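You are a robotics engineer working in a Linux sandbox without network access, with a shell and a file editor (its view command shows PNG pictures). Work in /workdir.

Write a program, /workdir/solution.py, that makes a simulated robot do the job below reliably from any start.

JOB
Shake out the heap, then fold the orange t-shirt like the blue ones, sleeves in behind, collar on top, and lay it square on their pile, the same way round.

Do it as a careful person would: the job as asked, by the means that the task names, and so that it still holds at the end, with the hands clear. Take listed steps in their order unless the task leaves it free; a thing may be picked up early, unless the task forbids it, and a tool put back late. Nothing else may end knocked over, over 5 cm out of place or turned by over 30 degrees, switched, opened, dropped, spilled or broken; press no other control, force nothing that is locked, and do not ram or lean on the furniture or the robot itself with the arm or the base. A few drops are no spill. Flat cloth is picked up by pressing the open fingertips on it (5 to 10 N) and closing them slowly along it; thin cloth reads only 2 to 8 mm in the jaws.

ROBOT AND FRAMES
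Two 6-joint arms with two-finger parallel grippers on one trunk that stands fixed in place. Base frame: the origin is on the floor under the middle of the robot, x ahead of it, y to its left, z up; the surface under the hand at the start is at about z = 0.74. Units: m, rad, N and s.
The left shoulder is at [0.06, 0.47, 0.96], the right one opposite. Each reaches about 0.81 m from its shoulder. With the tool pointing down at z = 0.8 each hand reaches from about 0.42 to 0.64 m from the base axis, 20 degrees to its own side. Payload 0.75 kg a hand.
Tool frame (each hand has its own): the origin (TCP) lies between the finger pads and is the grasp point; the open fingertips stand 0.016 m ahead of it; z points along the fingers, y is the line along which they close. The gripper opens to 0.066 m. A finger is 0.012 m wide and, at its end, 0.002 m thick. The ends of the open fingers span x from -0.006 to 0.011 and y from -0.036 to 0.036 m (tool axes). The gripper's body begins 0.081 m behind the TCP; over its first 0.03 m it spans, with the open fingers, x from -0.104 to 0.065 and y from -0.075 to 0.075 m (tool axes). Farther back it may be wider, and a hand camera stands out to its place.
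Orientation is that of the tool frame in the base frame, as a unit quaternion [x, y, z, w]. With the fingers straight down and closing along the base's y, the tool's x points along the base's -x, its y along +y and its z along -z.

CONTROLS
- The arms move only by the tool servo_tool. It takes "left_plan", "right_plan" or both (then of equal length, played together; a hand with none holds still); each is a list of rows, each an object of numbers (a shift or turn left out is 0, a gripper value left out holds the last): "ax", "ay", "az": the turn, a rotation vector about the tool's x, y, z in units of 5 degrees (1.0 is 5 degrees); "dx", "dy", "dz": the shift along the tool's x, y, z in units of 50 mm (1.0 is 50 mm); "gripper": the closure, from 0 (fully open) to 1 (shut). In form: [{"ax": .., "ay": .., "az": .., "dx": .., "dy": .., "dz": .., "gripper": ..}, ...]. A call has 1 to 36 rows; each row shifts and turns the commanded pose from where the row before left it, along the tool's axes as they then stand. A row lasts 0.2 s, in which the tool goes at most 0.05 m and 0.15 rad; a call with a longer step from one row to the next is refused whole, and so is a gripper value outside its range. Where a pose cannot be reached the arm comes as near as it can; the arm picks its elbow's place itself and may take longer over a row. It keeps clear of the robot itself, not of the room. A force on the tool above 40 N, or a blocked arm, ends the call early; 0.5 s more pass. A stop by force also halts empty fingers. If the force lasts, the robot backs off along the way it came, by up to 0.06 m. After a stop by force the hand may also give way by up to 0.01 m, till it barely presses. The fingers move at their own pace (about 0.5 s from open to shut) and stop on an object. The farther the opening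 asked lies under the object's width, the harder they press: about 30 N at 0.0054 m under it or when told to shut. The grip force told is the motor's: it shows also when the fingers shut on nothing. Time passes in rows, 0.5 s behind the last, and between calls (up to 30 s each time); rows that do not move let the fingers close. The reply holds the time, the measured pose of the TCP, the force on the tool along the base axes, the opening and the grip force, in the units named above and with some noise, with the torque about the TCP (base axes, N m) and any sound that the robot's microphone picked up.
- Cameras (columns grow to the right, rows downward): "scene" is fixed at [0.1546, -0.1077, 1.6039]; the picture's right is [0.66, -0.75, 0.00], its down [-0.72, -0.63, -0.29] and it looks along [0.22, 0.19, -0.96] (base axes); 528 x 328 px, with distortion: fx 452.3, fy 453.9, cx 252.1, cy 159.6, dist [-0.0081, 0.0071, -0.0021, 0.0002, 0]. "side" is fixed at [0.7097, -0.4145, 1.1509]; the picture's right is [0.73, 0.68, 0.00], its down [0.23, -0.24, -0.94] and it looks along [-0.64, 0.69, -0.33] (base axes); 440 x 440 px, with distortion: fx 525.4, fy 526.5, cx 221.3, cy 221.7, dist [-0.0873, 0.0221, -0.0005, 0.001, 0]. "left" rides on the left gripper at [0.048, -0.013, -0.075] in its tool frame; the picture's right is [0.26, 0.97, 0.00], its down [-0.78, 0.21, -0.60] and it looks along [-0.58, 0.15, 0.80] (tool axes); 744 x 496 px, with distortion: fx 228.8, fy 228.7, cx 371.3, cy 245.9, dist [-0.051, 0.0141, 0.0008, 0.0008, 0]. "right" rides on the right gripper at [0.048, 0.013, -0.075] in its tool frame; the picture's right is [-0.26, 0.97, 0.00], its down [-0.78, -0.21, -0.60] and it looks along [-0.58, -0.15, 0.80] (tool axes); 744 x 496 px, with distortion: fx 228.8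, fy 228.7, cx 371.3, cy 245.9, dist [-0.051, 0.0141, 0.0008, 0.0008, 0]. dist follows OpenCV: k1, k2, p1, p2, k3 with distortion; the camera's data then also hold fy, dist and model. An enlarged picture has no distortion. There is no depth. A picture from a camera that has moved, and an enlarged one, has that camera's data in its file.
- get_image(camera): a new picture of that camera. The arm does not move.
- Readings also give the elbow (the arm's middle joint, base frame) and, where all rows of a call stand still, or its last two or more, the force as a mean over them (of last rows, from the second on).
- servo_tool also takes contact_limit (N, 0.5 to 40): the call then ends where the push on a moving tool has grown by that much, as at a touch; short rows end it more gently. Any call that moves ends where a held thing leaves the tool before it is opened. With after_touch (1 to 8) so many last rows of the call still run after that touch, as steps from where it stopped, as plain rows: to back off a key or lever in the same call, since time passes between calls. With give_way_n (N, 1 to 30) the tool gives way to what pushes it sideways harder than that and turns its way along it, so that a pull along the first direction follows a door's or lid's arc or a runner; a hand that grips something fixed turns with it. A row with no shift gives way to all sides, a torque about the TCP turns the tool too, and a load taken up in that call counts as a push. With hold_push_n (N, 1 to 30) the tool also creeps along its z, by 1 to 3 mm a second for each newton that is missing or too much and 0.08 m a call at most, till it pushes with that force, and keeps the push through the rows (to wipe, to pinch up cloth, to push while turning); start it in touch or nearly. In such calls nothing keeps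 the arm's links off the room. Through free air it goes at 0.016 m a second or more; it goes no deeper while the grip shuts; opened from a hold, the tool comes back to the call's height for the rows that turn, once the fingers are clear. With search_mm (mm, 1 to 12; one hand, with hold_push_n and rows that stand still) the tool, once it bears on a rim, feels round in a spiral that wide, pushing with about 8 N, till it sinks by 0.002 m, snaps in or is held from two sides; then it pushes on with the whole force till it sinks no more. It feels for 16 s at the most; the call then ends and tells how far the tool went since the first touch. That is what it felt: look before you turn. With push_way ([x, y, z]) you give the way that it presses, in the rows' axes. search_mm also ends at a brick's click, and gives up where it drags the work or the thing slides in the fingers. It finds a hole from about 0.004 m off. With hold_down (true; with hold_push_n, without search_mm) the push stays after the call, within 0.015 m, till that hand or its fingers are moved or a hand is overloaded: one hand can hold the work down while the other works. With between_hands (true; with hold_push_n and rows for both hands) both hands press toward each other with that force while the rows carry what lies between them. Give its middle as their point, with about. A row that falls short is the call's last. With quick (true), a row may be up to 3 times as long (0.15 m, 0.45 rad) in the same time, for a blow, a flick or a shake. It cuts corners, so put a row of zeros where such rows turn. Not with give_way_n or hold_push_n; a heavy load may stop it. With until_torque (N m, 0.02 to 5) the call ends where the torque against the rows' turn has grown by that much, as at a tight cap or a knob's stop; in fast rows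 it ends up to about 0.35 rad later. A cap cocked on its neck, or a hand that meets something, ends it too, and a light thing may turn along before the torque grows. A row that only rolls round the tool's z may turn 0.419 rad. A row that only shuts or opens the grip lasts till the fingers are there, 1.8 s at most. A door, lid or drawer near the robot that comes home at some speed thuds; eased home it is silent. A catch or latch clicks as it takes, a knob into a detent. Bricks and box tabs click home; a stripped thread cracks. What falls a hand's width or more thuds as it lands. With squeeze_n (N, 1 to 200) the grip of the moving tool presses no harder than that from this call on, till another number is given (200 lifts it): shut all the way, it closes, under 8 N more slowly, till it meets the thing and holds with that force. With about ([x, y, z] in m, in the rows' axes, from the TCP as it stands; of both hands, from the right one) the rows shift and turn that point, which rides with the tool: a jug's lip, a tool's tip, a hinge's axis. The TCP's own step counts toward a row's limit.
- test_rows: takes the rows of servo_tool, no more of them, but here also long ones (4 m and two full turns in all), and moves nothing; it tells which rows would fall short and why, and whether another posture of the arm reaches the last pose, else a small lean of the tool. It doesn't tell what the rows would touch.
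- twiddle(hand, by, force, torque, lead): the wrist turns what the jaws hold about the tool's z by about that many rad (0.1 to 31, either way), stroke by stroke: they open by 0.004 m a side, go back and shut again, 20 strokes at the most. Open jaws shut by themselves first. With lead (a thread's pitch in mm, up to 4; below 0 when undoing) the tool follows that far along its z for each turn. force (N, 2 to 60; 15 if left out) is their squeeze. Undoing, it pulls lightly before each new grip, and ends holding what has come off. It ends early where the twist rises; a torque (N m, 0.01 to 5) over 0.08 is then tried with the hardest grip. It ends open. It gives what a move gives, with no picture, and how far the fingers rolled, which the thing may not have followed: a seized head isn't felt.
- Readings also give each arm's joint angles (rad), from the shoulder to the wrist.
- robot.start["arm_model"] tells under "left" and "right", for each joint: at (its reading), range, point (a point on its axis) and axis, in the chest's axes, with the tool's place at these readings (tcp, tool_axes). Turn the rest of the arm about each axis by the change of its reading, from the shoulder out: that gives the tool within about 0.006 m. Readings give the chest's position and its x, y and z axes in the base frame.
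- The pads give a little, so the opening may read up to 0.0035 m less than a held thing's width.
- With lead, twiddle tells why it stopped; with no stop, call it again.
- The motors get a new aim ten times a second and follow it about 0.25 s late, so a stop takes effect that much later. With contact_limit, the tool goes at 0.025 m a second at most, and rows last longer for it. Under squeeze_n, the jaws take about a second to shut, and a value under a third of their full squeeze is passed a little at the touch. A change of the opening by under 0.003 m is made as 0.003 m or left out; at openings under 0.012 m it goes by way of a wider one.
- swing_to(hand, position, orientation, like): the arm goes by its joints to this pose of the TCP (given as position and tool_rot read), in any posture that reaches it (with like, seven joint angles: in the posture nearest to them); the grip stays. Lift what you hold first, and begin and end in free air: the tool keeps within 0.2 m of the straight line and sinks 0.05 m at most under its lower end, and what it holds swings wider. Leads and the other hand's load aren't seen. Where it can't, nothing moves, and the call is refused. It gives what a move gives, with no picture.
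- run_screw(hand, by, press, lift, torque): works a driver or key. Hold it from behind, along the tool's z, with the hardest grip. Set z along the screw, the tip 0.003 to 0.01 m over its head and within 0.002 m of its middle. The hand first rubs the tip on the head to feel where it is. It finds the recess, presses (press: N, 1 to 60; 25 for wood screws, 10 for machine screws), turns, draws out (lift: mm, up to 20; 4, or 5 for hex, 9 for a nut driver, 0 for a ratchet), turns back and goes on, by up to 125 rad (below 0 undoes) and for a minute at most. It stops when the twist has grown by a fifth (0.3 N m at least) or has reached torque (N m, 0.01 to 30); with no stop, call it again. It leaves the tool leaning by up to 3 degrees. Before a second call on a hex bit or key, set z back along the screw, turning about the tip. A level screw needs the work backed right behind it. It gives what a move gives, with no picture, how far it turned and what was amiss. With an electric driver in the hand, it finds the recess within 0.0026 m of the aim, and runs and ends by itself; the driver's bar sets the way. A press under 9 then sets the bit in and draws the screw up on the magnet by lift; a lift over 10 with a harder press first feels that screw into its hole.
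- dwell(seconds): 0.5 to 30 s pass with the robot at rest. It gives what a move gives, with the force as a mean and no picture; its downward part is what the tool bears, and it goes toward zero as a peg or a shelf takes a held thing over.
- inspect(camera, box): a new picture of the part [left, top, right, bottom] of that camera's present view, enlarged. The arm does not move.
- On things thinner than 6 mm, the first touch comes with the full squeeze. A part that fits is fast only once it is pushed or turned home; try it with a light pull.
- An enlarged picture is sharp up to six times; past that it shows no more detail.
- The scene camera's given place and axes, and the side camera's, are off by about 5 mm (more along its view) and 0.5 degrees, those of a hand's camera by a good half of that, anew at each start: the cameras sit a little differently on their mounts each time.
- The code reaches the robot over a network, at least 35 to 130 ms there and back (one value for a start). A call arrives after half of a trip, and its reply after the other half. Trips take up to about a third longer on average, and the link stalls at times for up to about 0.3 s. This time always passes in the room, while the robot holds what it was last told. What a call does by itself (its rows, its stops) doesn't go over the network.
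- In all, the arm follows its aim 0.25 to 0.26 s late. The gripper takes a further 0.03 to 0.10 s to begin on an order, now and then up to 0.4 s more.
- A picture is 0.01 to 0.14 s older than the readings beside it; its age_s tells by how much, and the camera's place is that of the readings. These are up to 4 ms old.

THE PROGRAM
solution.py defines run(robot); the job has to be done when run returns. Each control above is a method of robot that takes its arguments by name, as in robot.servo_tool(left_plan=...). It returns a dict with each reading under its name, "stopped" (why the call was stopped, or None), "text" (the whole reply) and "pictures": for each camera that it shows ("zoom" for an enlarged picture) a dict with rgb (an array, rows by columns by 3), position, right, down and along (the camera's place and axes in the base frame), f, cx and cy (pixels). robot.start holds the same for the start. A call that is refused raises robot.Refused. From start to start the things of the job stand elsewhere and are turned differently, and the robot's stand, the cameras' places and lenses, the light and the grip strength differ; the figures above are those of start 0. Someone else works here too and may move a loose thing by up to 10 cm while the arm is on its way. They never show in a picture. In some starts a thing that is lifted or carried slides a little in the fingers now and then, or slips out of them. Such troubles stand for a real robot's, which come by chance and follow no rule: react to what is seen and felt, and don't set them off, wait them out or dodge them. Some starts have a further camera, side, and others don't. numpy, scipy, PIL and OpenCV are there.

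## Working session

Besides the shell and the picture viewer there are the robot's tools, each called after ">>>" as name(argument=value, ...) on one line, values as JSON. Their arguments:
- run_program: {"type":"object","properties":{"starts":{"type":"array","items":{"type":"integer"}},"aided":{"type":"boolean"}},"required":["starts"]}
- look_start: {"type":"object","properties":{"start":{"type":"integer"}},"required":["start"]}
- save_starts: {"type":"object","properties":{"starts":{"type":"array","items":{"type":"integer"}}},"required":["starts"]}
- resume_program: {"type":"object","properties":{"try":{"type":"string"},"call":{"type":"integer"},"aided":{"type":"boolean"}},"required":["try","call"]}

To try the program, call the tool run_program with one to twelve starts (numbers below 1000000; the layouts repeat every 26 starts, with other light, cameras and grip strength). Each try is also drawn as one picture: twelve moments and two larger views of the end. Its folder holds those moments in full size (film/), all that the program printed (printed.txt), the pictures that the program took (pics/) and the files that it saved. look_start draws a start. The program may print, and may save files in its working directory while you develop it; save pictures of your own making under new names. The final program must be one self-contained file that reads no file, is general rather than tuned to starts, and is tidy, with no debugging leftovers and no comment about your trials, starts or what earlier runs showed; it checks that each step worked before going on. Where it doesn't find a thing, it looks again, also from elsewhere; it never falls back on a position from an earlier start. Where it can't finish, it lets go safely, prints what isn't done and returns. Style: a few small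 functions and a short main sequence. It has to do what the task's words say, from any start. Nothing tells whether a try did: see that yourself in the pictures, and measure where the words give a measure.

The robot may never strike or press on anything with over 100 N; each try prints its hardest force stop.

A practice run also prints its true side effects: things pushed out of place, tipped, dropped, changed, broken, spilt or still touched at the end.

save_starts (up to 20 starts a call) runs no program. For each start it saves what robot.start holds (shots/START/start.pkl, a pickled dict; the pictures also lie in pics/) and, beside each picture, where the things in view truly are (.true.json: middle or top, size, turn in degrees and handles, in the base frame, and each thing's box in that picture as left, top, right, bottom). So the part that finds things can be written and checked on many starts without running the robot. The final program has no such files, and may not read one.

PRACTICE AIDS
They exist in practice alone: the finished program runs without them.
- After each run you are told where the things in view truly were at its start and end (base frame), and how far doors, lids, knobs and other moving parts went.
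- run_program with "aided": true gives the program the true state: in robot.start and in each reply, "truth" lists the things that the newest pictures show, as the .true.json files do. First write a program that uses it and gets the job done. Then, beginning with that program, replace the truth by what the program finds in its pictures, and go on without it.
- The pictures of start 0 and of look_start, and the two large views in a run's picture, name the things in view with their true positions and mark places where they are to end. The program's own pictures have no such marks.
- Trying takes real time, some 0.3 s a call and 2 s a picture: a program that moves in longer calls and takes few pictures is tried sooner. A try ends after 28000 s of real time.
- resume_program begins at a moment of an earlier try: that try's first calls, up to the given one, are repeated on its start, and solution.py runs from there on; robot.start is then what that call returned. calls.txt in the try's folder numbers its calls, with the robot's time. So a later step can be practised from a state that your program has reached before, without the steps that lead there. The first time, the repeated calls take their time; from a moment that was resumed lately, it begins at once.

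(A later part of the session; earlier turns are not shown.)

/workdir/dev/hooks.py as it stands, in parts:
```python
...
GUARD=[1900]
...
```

>>> run_program(starts=[64,65,66,67,68,70,71,72,73,74,75,76])

```text
start 64: the program ran to its end; ended at 253 s after 189 calls; force stops 0; side effects: try tee is still touched; picture: runs/065_start64/film.png
truly, at the start (base frame, m): orange t-shirt middle [0.347, -0.174, 0.774], its own corners (two of the hem, then the upper outer ends) [[0.277, -0.174, 0.742], [0.334, -0.175, 0.741], [0.375, -0.268, 0.741], [0.287, -0.092, 0.745]], the middle of its top edge [0.439, -0.179, 0.742], 21% lying open; folded blue t-shirt middle [0.419, -0.616, 0.779], turned -89.0 degrees; folded blue t-shirt middle [0.429, -0.612, 0.758], turned -92.0 degrees; pile board middle [0.424, -0.612, 0.744], turned -90.0 degrees
truly, at the end (base frame, m): orange t-shirt middle [0.334, 0.255, 0.843], its own corners (two of the hem, then the upper outer ends) [[0.379, 0.291, 0.742], [0.346, 0.31, 0.827], [0.337, 0.24, 0.768], [0.343, 0.122, 0.745]], the middle of its top edge [0.315, 0.26, 0.742], 19% lying open
While laying it square on the pile: the shirt does not lie square on the pile.

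start 65: the program ran to its end; ended at 206 s after 146 calls; force stops 0; side effects: none; picture: runs/065_start65/film.png
truly, at the start (base frame, m): orange t-shirt middle [0.39, -0.108, 0.774], its own corners (two of the hem, then the upper outer ends) [[0.322, -0.118, 0.742], [0.377, -0.11, 0.741], [0.432, -0.196, 0.741], [0.319, -0.035, 0.745]], the middle of its top edge [0.482, -0.1, 0.742], 21% lying open; folded blue t-shirt middle [0.451, -0.563, 0.779], turned -89.0 degrees; folded blue t-shirt middle [0.461, -0.559, 0.758], turned -91.0 degrees
truly, at the end (base frame, m): orange t-shirt middle [0.444, -0.549, 0.803], its own corners (two of the hem, then the upper outer ends) [[0.53, -0.508, 0.799], [0.528, -0.556, 0.797], [0.466, -0.533, 0.798], [0.413, -0.533, 0.81]], the middle of its top edge [0.56, -0.545, 0.791], 28% lying open; folded blue t-shirt middle [0.45, -0.563, 0.779], turned -89.0 degrees; folded blue t-shirt middle [0.461, -0.559, 0.758], turned -91.0 degrees; pile board middle [0.456, -0.558, 0.744], turned -90.0 degrees
The shirt lies folded on the pile.

start 66: the program ran to its end; ended at 258 s after 169 calls; force stops 0; side effects: try tee is still touched; picture: runs/065_start66/film.png
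truly, at the start (base frame, m): orange t-shirt middle [0.398, 0.003, 0.774], its own corners (two of the hem, then the upper outer ends) [[0.328, 0.0, 0.742], [0.384, 0.001, 0.741], [0.43, -0.09, 0.741], [0.334, 0.082, 0.745]], the middle of its top edge [0.49, 0.001, 0.742], 21% lying open; folded blue t-shirt middle [0.463, -0.458, 0.779], turned -89.0 degrees
truly, at the end (base frame, m): orange t-shirt middle [0.504, 0.1, 1.092], its own corners (two of the hem, then the upper outer ends) [[0.527, 0.273, 1.075], [0.518, 0.265, 1.064], [0.486, -0.003, 1.007], [0.503, 0.086, 0.99]], the middle of its top edge [0.533, -0.05, 1.169], 25% lying open
While spreading it and folding its first side in: the shirt has not fallen open.
While spreading it and folding its first side in: the shirt is not where it should be.

start 67: the program ran to its end; ended at 278 s after 201 calls; force stops 1, the hardest at 40 N; side effects: try tee is still touched; picture: runs/065_start67/film.png
truly, at the start (base frame, m): orange t-shirt middle [0.447, 0.0, 0.774], its own corners (two of the hem, then the upper outer ends) [[0.377, 0.002, 0.742], [0.434, 0.0, 0.741], [0.473, -0.094, 0.741], [0.389, 0.083, 0.745]], the middle of its top edge [0.538, -0.008, 0.742], 21% lying open
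truly, at the end (base frame, m): orange t-shirt middle [0.432, -0.124, 0.801], its own corners (two of the hem, then the upper outer ends) [[0.458, 0.02, 0.742], [0.45, -0.12, 0.742], [0.444, -0.272, 0.96], [0.456, 0.041, 0.743]], the middle of its top edge [0.486, -0.134, 0.771], 24% lying open; folded blue t-shirt middle [0.501, -0.507, 0.779], turned -93.0 degrees; folded blue t-shirt middle [0.511, -0.506, 0.758], turned -96.0 degrees; pile board middle [0.507, -0.502, 0.744], turned -94.0 degrees
While laying it square on the pile: the shirt does not lie square on the pile.

start 68: the program ran to its end; ended at 263 s after 167 calls; force stops 0; side effects: try tee is still touched; picture: runs/065_start68/film.png
truly, at the start (base frame, m): orange t-shirt middle [0.388, -0.018, 0.774], its own corners (two of the hem, then the upper outer ends) [[0.319, -0.027, 0.742], [0.375, -0.02, 0.741], [0.429, -0.107, 0.741], [0.318, 0.055, 0.745]], the middle of its top edge [0.48, -0.011, 0.742], 21% lying open
truly, at the end (base frame, m): orange t-shirt middle [0.378, -0.153, 0.806], its own corners (two of the hem, then the upper outer ends) [[0.358, -0.213, 0.743], [0.345, -0.082, 0.742], [0.415, -0.033, 0.745], [0.382, -0.267, 0.971]], the middle of its top edge [0.359, -0.167, 0.816], 25% lying open; folded blue t-shirt middle [0.451, -0.463, 0.779], turned -90.0 degrees; folded blue t-shirt middle [0.461, -0.46, 0.758], turned -92.0 degrees; pile board middle [0.457, -0.458, 0.744], turned -91.0 degrees
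While spreading it and folding its first side in: the left hand cannot get at [ 0.49 -0.13].
While spreading it and folding its first side in: the shirt has not fallen open.

start 70: the program ran to its end; ended at 198 s after 146 calls; force stops 0; side effects: none; picture: runs/065_start70/film.png
truly, at the start (base frame, m): orange t-shirt middle [0.351, 0.042, 0.774], its own corners (two of the hem, then the upper outer ends) [[0.281, 0.043, 0.742], [0.338, 0.042, 0.741], [0.378, -0.052, 0.741], [0.292, 0.124, 0.745]], the middle of its top edge [0.443, 0.036, 0.742], 21% lying open; folded blue t-shirt middle [0.408, -0.513, 0.779], turned -93.0 degrees; folded blue t-shirt middle [0.418, -0.513, 0.758], turned -95.0 degrees; pile board middle [0.413, -0.509, 0.744], turned -94.0 degrees
truly, at the end (base frame, m): orange t-shirt middle [0.396, -0.515, 0.803], its own corners (two of the hem, then the upper outer ends) [[0.497, -0.473, 0.796], [0.483, -0.497, 0.795], [0.384, -0.539, 0.799], [0.362, -0.449, 0.81]], the middle of its top edge [0.511, -0.52, 0.795], 28% lying open; folded blue t-shirt middle [0.408, -0.513, 0.779], turned -93.0 degrees; folded blue t-shirt middle [0.418, -0.513, 0.758], turned -95.0 degrees; pile board middle [0.413, -0.509, 0.744], turned -94.0 degrees
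The shirt lies folded on the pile.

start 71: the program ran to its end; ended at 254 s after 159 calls; force stops 0; side effects: try tee is still touched; picture: runs/065_start71/film.png
truly, at the start (base frame, m): orange t-shirt middle [0.381, -0.089, 0.774], its own corners (two of the hem, then the upper outer ends) [[0.313, -0.076, 0.742], [0.368, -0.087, 0.741], [0.39, -0.186, 0.741], [0.339, 0.003, 0.745]], the middle of its top edge [0.47, -0.112, 0.742], 21% lying open
truly, at the end (base frame, m): orange t-shirt middle [0.392, 0.206, 0.824], its own corners (two of the hem, then the upper outer ends) [[0.361, 0.294, 0.901], [0.349, 0.211, 0.797], [0.35, 0.103, 0.741], [0.459, 0.191, 0.748]], the middle of its top edge [0.404, 0.102, 0.744], 18% lying open; folded blue t-shirt middle [0.463, -0.508, 0.779], turned -89.0 degrees; folded blue t-shirt middle [0.473, -0.503, 0.758], turned -91.0 degrees; pile board middle [0.468, -0.503, 0.744], turned -90.0 degrees
While spreading it and folding its first side in: the shirt has not fallen open.
While spreading it and folding its first side in: the shirt is not where it should be.

start 72: the program ran to its end; ended at 274 s after 185 calls; force stops 0; side effects: try tee is still touched; picture: runs/065_start72/film.png
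truly, at the start (base frame, m): orange t-shirt middle [0.39, -0.036, 0.774], its own corners (two of the hem, then the upper outer ends) [[0.321, -0.026, 0.742], [0.377, -0.035, 0.741], [0.405, -0.133, 0.741], [0.342, 0.054, 0.745]], the middle of its top edge [0.48, -0.054, 0.742], 21% lying open; folded blue t-shirt middle [0.463, -0.558, 0.779], turned -89.0 degrees; folded blue t-shirt middle [0.473, -0.554, 0.758], turned -91.0 degrees; pile board middle [0.468, -0.553, 0.744], turned -90.0 degrees
truly, at the end (base frame, m): orange t-shirt middle [0.384, 0.015, 1.188], its own corners (two of the hem, then the upper outer ends) [[0.384, -0.034, 1.121], [0.451, -0.024, 1.226], [0.424, -0.03, 1.119], [0.324, 0.096, 1.037]], the middle of its top edge [0.44, 0.016, 1.061], 13% lying open; folded blue t-shirt middle [0.463, -0.558, 0.779], turned -89.0 degrees; folded blue t-shirt middle [0.473, -0.554, 0.758], turned -91.0 degrees
While laying it square on the pile: the shirt does not lie square on the pile.

start 73: the program ran to its end; ended at 269 s after 180 calls; force stops 0; side effects: try tee is still touched; picture: runs/065_start73/film.png
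truly, at the start (base frame, m): orange t-shirt middle [0.389, -0.037, 0.774], its own corners (two of the hem, then the upper outer ends) [[0.32, -0.046, 0.742], [0.376, -0.039, 0.741], [0.429, -0.127, 0.741], [0.32, 0.037, 0.745]], the middle of its top edge [0.481, -0.031, 0.742], 21% lying open; folded blue t-shirt middle [0.463, -0.558, 0.779], turned -89.0 degrees; folded blue t-shirt middle [0.473, -0.554, 0.758], turned -91.0 degrees; pile board middle [0.468, -0.553, 0.744], turned -90.0 degrees
truly, at the end (base frame, m): orange t-shirt middle [0.389, 0.005, 1.212], its own corners (two of the hem, then the upper outer ends) [[0.326, -0.032, 1.221], [0.44, -0.059, 1.111], [0.431, -0.015, 1.032], [0.336, 0.02, 1.167]], the middle of its top edge [0.386, -0.01, 1.104], 12% lying open; folded blue t-shirt middle [0.462, -0.558, 0.779], turned -89.0 degrees; folded blue t-shirt middle [0.473, -0.554, 0.758], turned -91.0 degrees; pile board middle [0.468, -0.553, 0.744], turned -90.0 degrees
While laying it square on the pile: the shirt does not lie square on the pile.

start 74: the program ran to its end; ended at 273 s after 187 calls; force stops 0; side effects: try tee is still touched; picture: runs/065_start74/film.png
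truly, at the start (base frame, m): orange t-shirt middle [0.399, -0.031, 0.774], its own corners (two of the hem, then the upper outer ends) [[0.329, -0.034, 0.742], [0.385, -0.033, 0.741], [0.43, -0.124, 0.741], [0.336, 0.048, 0.745]], the middle of its top edge [0.491, -0.034, 0.742], 21% lying open
truly, at the end (base frame, m): orange t-shirt middle [0.394, 0.136, 0.755], its own corners (two of the hem, then the upper outer ends) [[0.423, 0.193, 0.742], [0.39, 0.36, 0.745], [0.425, 0.106, 0.752], [0.34, 0.008, 0.741]], the middle of its top edge [0.421, -0.008, 0.741], 34% lying open
While laying it square on the pile: the shirt does not lie square on the pile.

start 75: the program ran to its end; ended at 267 s after 181 calls; force stops 0; side effects: none; picture: runs/065_start75/film.png
truly, at the start (base frame, m): orange t-shirt middle [0.32, -0.081, 0.774], its own corners (two of the hem, then the upper outer ends) [[0.251, -0.089, 0.742], [0.307, -0.083, 0.741], [0.359, -0.171, 0.741], [0.252, -0.006, 0.745]], the middle of its top edge [0.412, -0.076, 0.742], 21% lying open; folded blue t-shirt middle [0.416, -0.509, 0.779], turned -87.0 degrees; folded blue t-shirt middle [0.427, -0.504, 0.758], turned -90.0 degrees; pile board middle [0.421, -0.504, 0.744], turned -89.0 degrees
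truly, at the end (base frame, m): orange t-shirt middle [0.355, 0.037, 0.746], its own corners (two of the hem, then the upper outer ends) [[0.561, -0.102, 0.742], [0.541, 0.219, 0.745], [0.254, 0.269, 0.75], [0.277, -0.199, 0.748]], the middle of its top edge [0.347, 0.034, 0.746], 73% lying open; folded blue t-shirt middle [0.416, -0.509, 0.779], turned -87.0 degrees; folded blue t-shirt middle [0.427, -0.504, 0.758], turned -90.0 degrees; pile board middle [0.421, -0.504, 0.744], turned -89.0 degrees
While spreading it and folding its first side in: the shirt has not fallen open.
While spreading it and folding its first side in: the shirt has not fallen open.
While spreading it and folding its first side in: the left hand cannot get at [ 0.58 -0.04].
Not done: spreading it and folding its first side in; smoothing it; folding its second side in; turning it; folding it in half; laying it square on the pile.

start 76: the program ran to its end; ended at 250 s after 176 calls; force stops 1, the hardest at 40 N; side effects: none; picture: runs/065_start76/film.png
truly, at the start (base frame, m): orange t-shirt middle [0.424, 0.057, 0.774], its own corners (two of the hem, then the upper outer ends) [[0.355, 0.051, 0.742], [0.411, 0.055, 0.741], [0.46, -0.034, 0.741], [0.358, 0.133, 0.745]], the middle of its top edge [0.516, 0.059, 0.742], 21% lying open; folded blue t-shirt middle [0.513, -0.508, 0.779], turned -89.0 degrees; folded blue t-shirt middle [0.523, -0.504, 0.758], turned -91.0 degrees; pile board middle [0.518, -0.503, 0.744], turned -90.0 degrees
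truly, at the end (base frame, m): orange t-shirt middle [0.426, 0.132, 0.749], its own corners (two of the hem, then the upper outer ends) [[0.559, 0.305, 0.745], [0.583, 0.027, 0.742], [0.362, -0.11, 0.752], [0.337, 0.356, 0.76]], the middle of its top edge [0.438, 0.127, 0.746], 61% lying open; folded blue t-shirt middle [0.513, -0.508, 0.779], turned -89.0 degrees; folded blue t-shirt middle [0.523, -0.504, 0.758], turned -91.0 degrees; pile board middle [0.518, -0.503, 0.744], turned -90.0 degrees
While spreading it and folding its first side in: the shirt has not fallen open.
While spreading it and folding its first side in: the shirt has not fallen open.
While spreading it and folding its first side in: the shirt has not fallen open.
Not done: spreading it and folding its first side in; smoothing it; folding its second side in; turning it; folding it in half; laying it square on the pile.
```

```bash
cd /workdir && cat > sum <<'E'
#!/bin/bash
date; for d in $(ls -d /workdir/runs/$1_*); do echo "== $d"; grep -E "${2:-TROUBLE|!!|^END|^drift|^first|^held|GUARD|^flank|^top|^strip|^packet}" $d/log.txt | head -40 | sed -E 's/ [lr]:\[.*!!/ !!/' | cut -c1-140; grep -A12 Traceback $d/printed.txt | tail -5; done
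E
chmod +x sum; ./sum 065
```

```text
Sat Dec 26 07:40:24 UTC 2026
== /workdir/runs/065_start64
top -1 188 0.336 0.03049375
flank 0.48 61 [0.133 0.006]
strip [0.423, -0.016, 104.88, 0.17, 0.437, 0.88]
strip [0.466, -0.048, 177.9, 0.174, 0.447, 0.844]
drift [0.015 0.018]
packet [0.554, -0.062, -10.138, 0.201, 0.227, 0.848]
packet [0.693, -0.392, -0.652, 0.193, 0.221, 0.865]
held [ 0.059 -0.094] [ 0.044 -0.079]
first 0.363 aside -0.002 askew -1.5 yaw 3.0 (0.11, 0.13, 0.125, 0.09)
END [0.394, -0.594, 17.92, 0.202, 0.23, 0.833] off [-0.029 -0.015] turn 17.0 edges [[-0.045, -0.013], [-0.025, -0.012]]
TROUBLE the shirt does not lie square on the pile
top 1 352 0.42857142857142855 0.03386875
GUARD
== /workdir/runs/065_start65
top -1 193 0.35964912280701755 0.0301125
flank 0.92 49 [0.126 0.039]
strip [0.425, -0.042, 105.675, 0.176, 0.433, 0.884]
strip [0.455, -0.066, 180.01, 0.17, 0.438, 0.911]
drift [-0.    -0.003]
packet [0.551, -0.05, -0.02, 0.203, 0.22, 0.839]
packet [0.752, -0.334, 2.731, 0.202, 0.223, 0.817]
held [ 0.058 -0.093] [ 0.058 -0.094]
first 0.370 aside -0.010 askew 3.0 yaw -3.0 (0.11, 0.13, 0.125, 0.09)
END [0.459, -0.549, 5.855, 0.203, 0.218, 0.848] off [-0.011  0.003] turn 6.2 edges [[-0.022, 0.008], [-0.004, -0.001]]
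== /workdir/runs/065_start66
top 1 96 0.39805825242718446 0.031375
flank 0.65 112 [-0.097 -0.004]
TROUBLE the right hand has not got the hem's corner
flank 0.65 112 [-0.063 -0.258]
TROUBLE the shirt does not lie flat on its face
flank 0.5 26 [0.362 0.178]
TROUBLE the shirt has not fallen open
top 1 204 0.552 0.05245625
flank 0.58 52 [0.139 0.033]
TROUBLE the shirt is not where it should be
flank 0.59 46 [ 0.414 -0.039]
TROUBLE the shirt is not where it should be
flank 0.59 46 [ 0.414 -0.039]
TROUBLE the shirt is not where it should be
top 1 45 0.576 0.074675
GUARD
== /workdir/runs/065_start67
top -1 188 0.45263157894736844 0.02966875
flank 0.98 45 [0.126 0.037]
strip [0.457, -0.021, 107.293, 0.171, 0.437, 0.917]
strip [0.522, -0.052, 181.923, 0.181, 0.439, 0.878]
100 [pinch<fold_across] t=136.7 !! stopped in row 3 (left hand): the force on the tool passed its limit at 40 N (the readings are from after
drift [0.005 0.002]
packet [0.538, -0.018, 17.731, 0.222, 0.22, 0.805]
packet [0.763, -0.281, -4.435, 0.216, 0.218, 0.813]
held [ 0.067 -0.087] [ 0.056 -0.078]
first 0.357 aside 0.030 askew -2.0 yaw -3.1 (0.11, 0.13, 0.125, 0.09)
END [0.489, -0.499, 3.877, 0.22, 0.221, 0.838] off [-0.008 -0.005] turn 6.3 edges [[-0.026, 0.002], [0.004, -0.01]]
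TROUBLE the shirt does not lie square on the pile
top -1 118 0.46296296296296297 0.03281875
GUARD
== /workdir/runs/065_start68
top -1 199 0.42424242424242425 0.029587500000000003
flank 0.83 52 [0.125 0.029]
TROUBLE the shirt does not lie flat on its face
flank 0.59 23 [0.396 0.215]
TROUBLE the left hand cannot get at [ 0.49 -0.13]
flank 0.59 23 [0.396 0.214]
TROUBLE the left hand cannot get at [ 0.49 -0.13]
top -1 0 0.6494845360824743 0.04363125
flank 0.42 40 [0.128 0.146]
TROUBLE the shirt is not where it should be
flank 0.53 27 [0.41 0.21]
TROUBLE the shirt has not fallen open
top -1 299 0.6942148760330579 0.06933125
GUARD
== /workdir/runs/065_start70
top 1 242 0.336 0.030675
flank 0.95 43 [0.139 0.029]
strip [0.411, -0.017, 107.264, 0.169, 0.435, 0.908]
strip [0.444, -0.058, 180.952, 0.164, 0.437, 0.927]
drift [-0.008 -0.008]
packet [0.555, -0.043, 7.445, 0.193, 0.216, 0.865]
packet [0.725, -0.299, -2.741, 0.191, 0.217, 0.869]
held [ 0.066 -0.088] [ 0.065 -0.087]
first 0.389 aside -0.012 askew 0.6 yaw 1.5 (0.11, 0.13, 0.125, 0.09)
END [0.409, -0.515, -0.99, 0.202, 0.221, 0.866] off [0.006 0.001] turn 2.3 edges [[-0.002, 0.003], [0.013, -0.002]]
== /workdir/runs/065_start71
top -1 10 0.45652173913043476 0.030750000000000003
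33 [rise<shake_out] t=51.0 !! stopped in row 3 (left hand): the held thing left the tool; the commanded pose is now the measured one
TROUBLE stopped in row 3 (left hand): the held thing left the tool; the commanded pose is now the measured one
top 1 16 0.41025641025641024 0.0297
flank 0.44 60 [0.081 0.115]
TROUBLE the right hand has not got the hem's corner
flank 0.46 60 [ 0.32  -0.036]
TROUBLE the shirt has not fallen open
top -1 298 0.608 0.08056250000000001
flank 0.55 34 [0.144 0.036]
TROUBLE the shirt does not lie flat on its face
flank 0.7 16 [0.428 0.242]
TROUBLE the shirt is not where it should be
flank 0.68 17 [0.425 0.242]
TROUBLE the shirt is not where it should be
top 1 16 0.6826923076923077 0.044025
GUARD
== /workdir/runs/065_start72
top -1 185 0.3793103448275862 0.030056250000000003
flank 0.94 42 [0.126 0.036]
strip [0.431, -0.04, 101.211, 0.174, 0.435, 0.922]
strip [0.475, -0.057, 179.877, 0.175, 0.437, 0.912]
drift [-0.005 -0.005]
packet [0.542, -0.051, 5.1, 0.203, 0.218, 0.833]
packet [0.753, -0.322, 3.076, 0.198, 0.216, 0.846]
held [ 0.065 -0.087] [ 0.066 -0.08 ]
first 0.386 aside -0.016 askew 2.2 yaw -0.4 (0.11, 0.13, 0.125, 0.09)
END [0.448, -0.552, 10.911, 0.204, 0.223, 0.857] off [-0.005 -0.011] turn 10.0 edges [[-0.018, -0.013], [0.001, -0.012]]
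TROUBLE the shirt does not lie square on the pile
top 1 56 0.35294117647058826 0.02873125
GUARD
== /workdir/runs/065_start73
top 1 249 0.328 0.030725000000000002
flank 0.97 43 [0.124 0.039]
strip [0.436, -0.036, 106.146, 0.172, 0.441, 0.912]
strip [0.47, -0.06, 180.033, 0.168, 0.453, 0.917]
drift [0.002 0.005]
packet [0.541, -0.061, 0.124, 0.19, 0.22, 0.839]
packet [0.739, -0.324, 3.477, 0.187, 0.222, 0.846]
held [ 0.067 -0.089] [ 0.06  -0.084]
first 0.370 aside -0.013 askew 0.4 yaw 2.2 (0.11, 0.13, 0.125, 0.09)
END [0.45, -0.55, 12.017, 0.19, 0.227, 0.864] off [-0.011 -0.006] turn 8.9 edges [[-0.017, -0.01], [-0.005, -0.007]]
TROUBLE the shirt does not lie square on the pile
top 1 313 0.3592233009708738 0.03294375
GUARD
== /workdir/runs/065_start74
top -1 190 0.352 0.030725000000000002
flank 0.98 49 [0.133 0.011]
strip [0.436, -0.031, 103.076, 0.167, 0.443, 0.895]
strip [0.481, -0.062, 181.059, 0.162, 0.452, 0.895]
drift [-0.004  0.025]
packet [0.577, -0.099, -19.006, 0.205, 0.244, 0.809]
packet [0.751, -0.263, -0.341, 0.2, 0.24, 0.82]
held [ 0.07  -0.101] [ 0.052 -0.104]
first 0.352 aside -0.017 askew 1.7 yaw 0.9 (0.11, 0.13, 0.125, 0.09)
END [0.429, -0.44, 15.201, 0.195, 0.237, 0.828] off [-0.031 -0.032] turn 17.2 edges [[-0.04, -0.026], [-0.025, -0.026]]
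TROUBLE the shirt does not lie square on the pile
top 1 33 0.3592233009708738 0.02589375
GUARD
== /workdir/runs/065_start75
top 1 89 0.36633663366336633 0.02995625
flank 0.91 116 [-0.111 -0.008]
TROUBLE the right hand has not got the hem's corner
flank 0.91 116 [-0.049 -0.257]
TROUBLE the shirt does not lie flat on its face
flank 0.55 14 [0.488 0.266]
TROUBLE the shirt has not fallen open
top -1 339 0.5504587155963303 0.05291875
flank 0.36 12 [0.224 0.12 ]
TROUBLE the shirt has not fallen open
top -1 314 0.84 0.09106875
flank 0.62 30 [0.169 0.013]
TROUBLE the left hand cannot get at [ 0.58 -0.04]
flank 0.58 31 [0.4   0.061]
TROUBLE the left hand cannot get at [ 0.58 -0.04]
flank 0.58 31 [0.4   0.061]
TROUBLE the left hand cannot get at [ 0.58 -0.04]
== /workdir/runs/065_start76
top 1 343 0.37373737373737376 0.0313875
flank 0.46 34 [0.15  0.109]
TROUBLE the shirt is not where it should be
flank 0.43 35 [0.411 0.003]
TROUBLE the shirt has not fallen open
top -1 157 0.464 0.07929375000000001
59 [pinch<take_tip] t=81.7 !! stopped in row 4 (right hand): the force on the tool passed its limit at 40 N (the readings are from after the
flank 0.4 60 [0.084 0.042]
TROUBLE the shirt has not fallen open
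top -1 311 0.624 0.08243750000000001
flank 0.54 125 [-0.184  0.116]
TROUBLE the right hand has not got the hem's corner
flank 0.54 125 [-0.277 -0.145]
TROUBLE the shirt has not fallen open
```

```bash
cd /workdir && sed -i "s|'/top_\*.png' if name=='top'|f'/{name}_*.png' if name in('top','end')|" snaps && ./snaps 065 packet:0,packet:1,end 280 64,65,67,70,72,73,74; cp t.png t1.png; ./sc 065 66,68,71,75,76 3 9 220
```

```text
(no output)
```

View /workdir/t1.png

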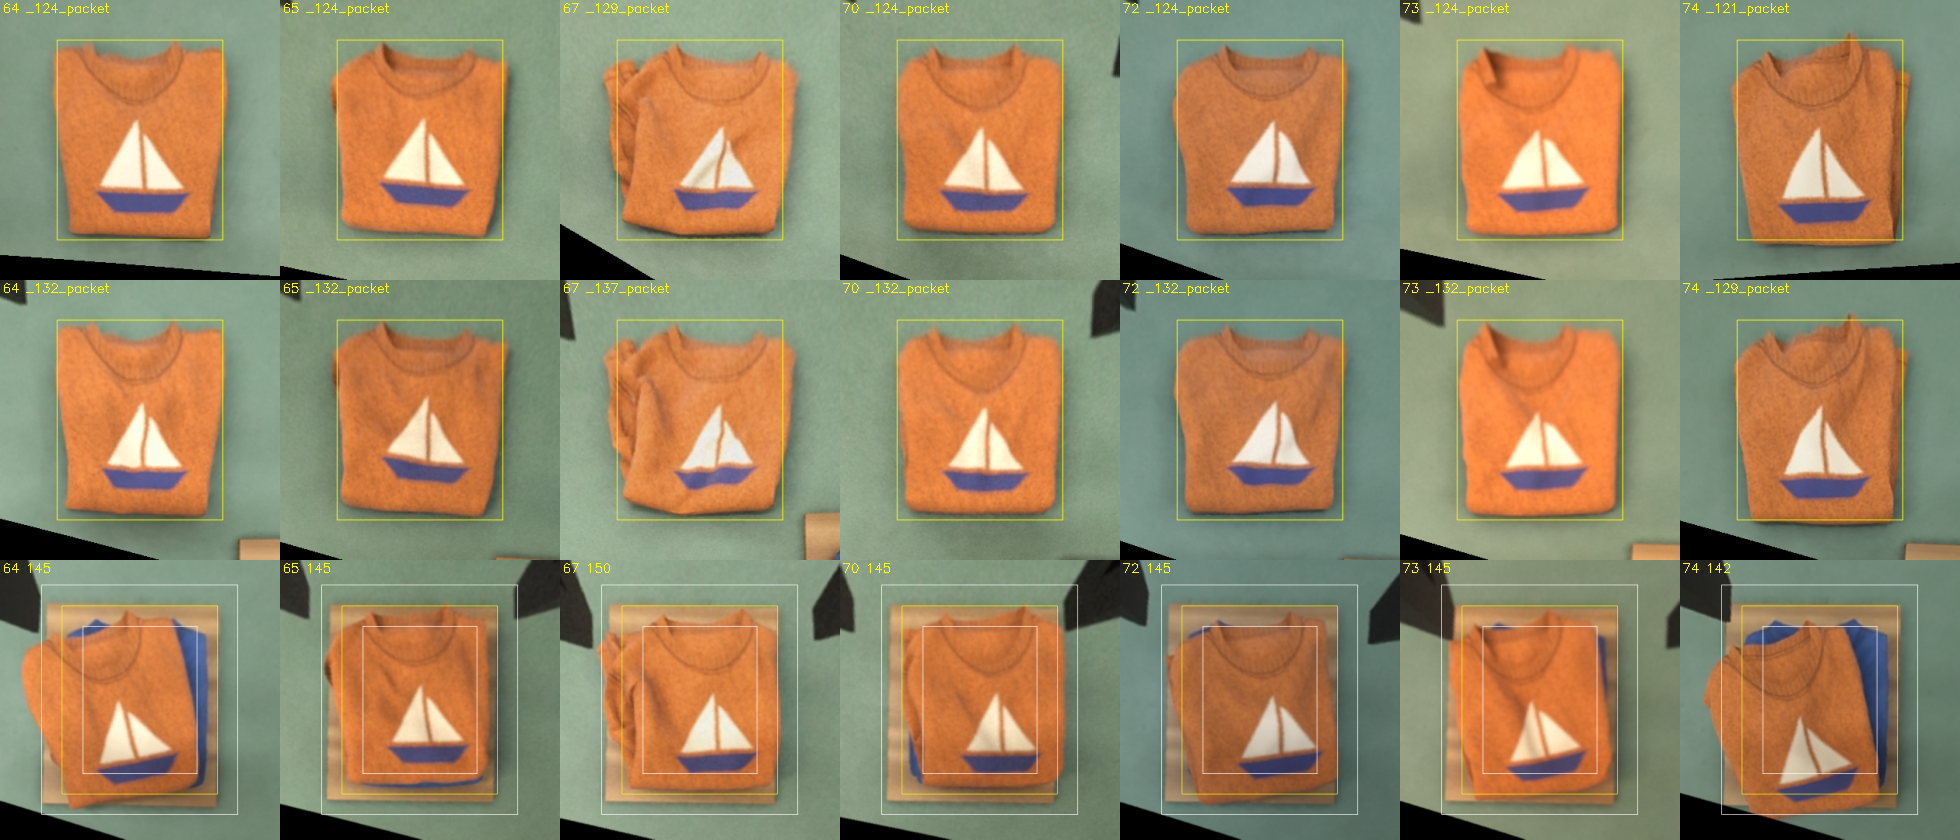

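View /workdir/t.png

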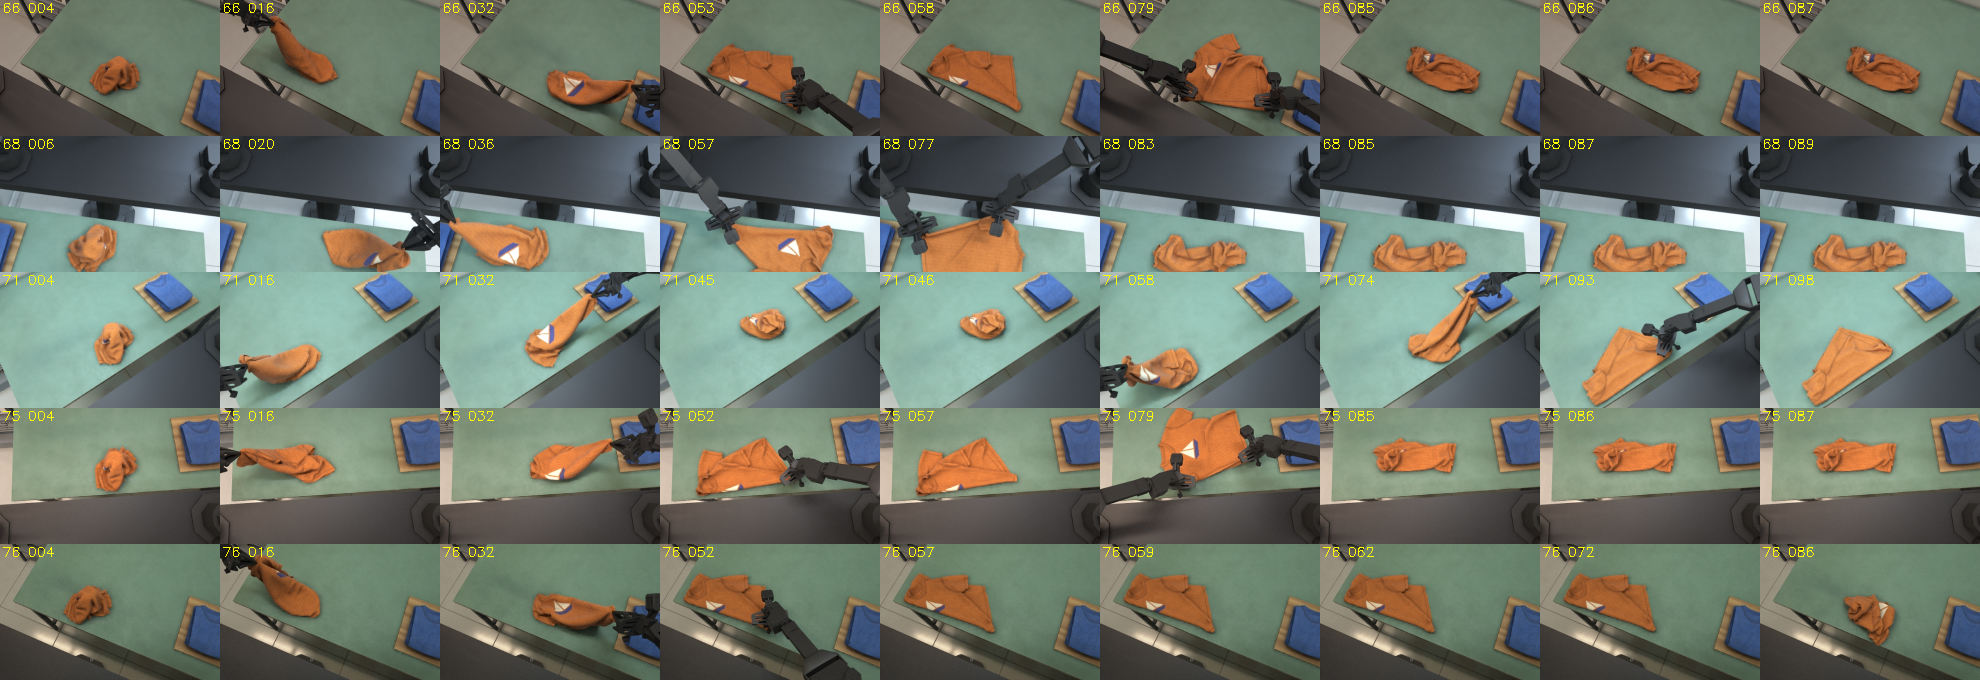

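```bash
cd /workdir && for d in runs/065_*; do echo ${d##*start} $(grep -E "^diagonal|^flank" $d/log.txt | cut -d'[' -f1 | tr '\n' ' ' | cut -c1-150) "|" $(grep -E "rise<hang_out|rise<shake_out" $d/log.txt | head -3 | grep -oE "o=[0-9.]+" | tr '\n' ' '); done; grep -h "^spread" runs/065_*/log.txt | cut -c1-120; ./snaps 065 flank:0 330
```

```text
64 diagonal 0.481 flank 0.48 61 | o=4.4 o=2.7 o=2.3
65 diagonal 0.455 flank 0.92 49 | o=4.6 o=3.2 o=2.4
66 diagonal 0.473 flank 0.65 112 flank 0.65 112 flank 0.5 26 diagonal 0.421 flank 0.58 52 flank 0.59 46 flank 0.59 46 | o=4.4 o=3.0 o=2.6
67 diagonal 0.468 flank 0.98 45 | o=6.2 o=3.5 o=5.4
68 diagonal 0.469 flank 0.83 52 flank 0.59 23 flank 0.59 23 diagonal 0.449 flank 0.42 40 flank 0.53 27 | o=4.4 o=2.9 o=2.7
70 diagonal 0.505 flank 0.95 43 | o=4.4 o=2.6 o=2.2
71 diagonal 0.408 flank 0.44 60 flank 0.46 60 diagonal 0.464 flank 0.55 34 flank 0.7 16 flank 0.68 17 | o=4.5 o=2.2 o=0.0
72 diagonal 0.477 flank 0.94 42 | o=6.1 o=2.3 o=2.9
73 diagonal 0.522 flank 0.97 43 | o=5.9 o=2.9 o=2.4
74 diagonal 0.441 flank 0.98 49 | o=3.5 o=3.0 o=3.5
75 diagonal 0.446 flank 0.91 116 flank 0.91 116 flank 0.55 14 diagonal 0.428 flank 0.36 12 diagonal 0.487 flank 0.62 30 flank 0.58 31 flank 0.58 31 | o=2.4 o=2.4 o=3.3
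76 diagonal 0.446 flank 0.46 34 flank 0.43 35 diagonal 0.492 flank 0.4 60 diagonal 0.49 flank 0.54 125 flank 0.54 125 | o=4.9 o=5.1 o=4.3
spread [ 0.465 -0.219] 104 0.89 False [array([-0.134,  0.355]), array([-0.115, -0.008])]
spread [ 0.467 -0.248] 104 0.92 False [array([-0.131,  0.359]), array([-0.107,  0.041])]
spread [ 0.405 -0.263] 87 0.73 True [array([-0.176,  0.348]), array([-0.049,  0.002])]
spread [ 0.492 -0.228] 106 0.58 False [array([-0.127,  0.355]), array([-0.112,  0.021])]
spread [ 0.354 -0.235] 96 0.36 False [array([-0.072,  0.321]), array([-0.004, -0.001])]
spread [ 0.457 -0.223] 107 0.85 False [array([-0.112,  0.349]), array([-0.105,  0.012])]
spread [ 0.442 -0.338] 94 0.44 False [array([-0.158,  0.43 ]), array([-0.081,  0.106])]
spread [ 0.463 -0.247] 102 0.96 False [array([-0.14 ,  0.372]), array([-0.107,  0.019])]
spread [ 0.481 -0.245] 105 0.84 False [array([-0.138,  0.377]), array([-0.123,  0.033])]
spread [ 0.47  -0.234] 103 0.85 False [array([-0.146,  0.357]), array([-0.116,  0.017])]
spread [ 0.481 -0.226] 101 0.93 True [array([-0.166,  0.354]), array([-0.129,  0.   ])]
```

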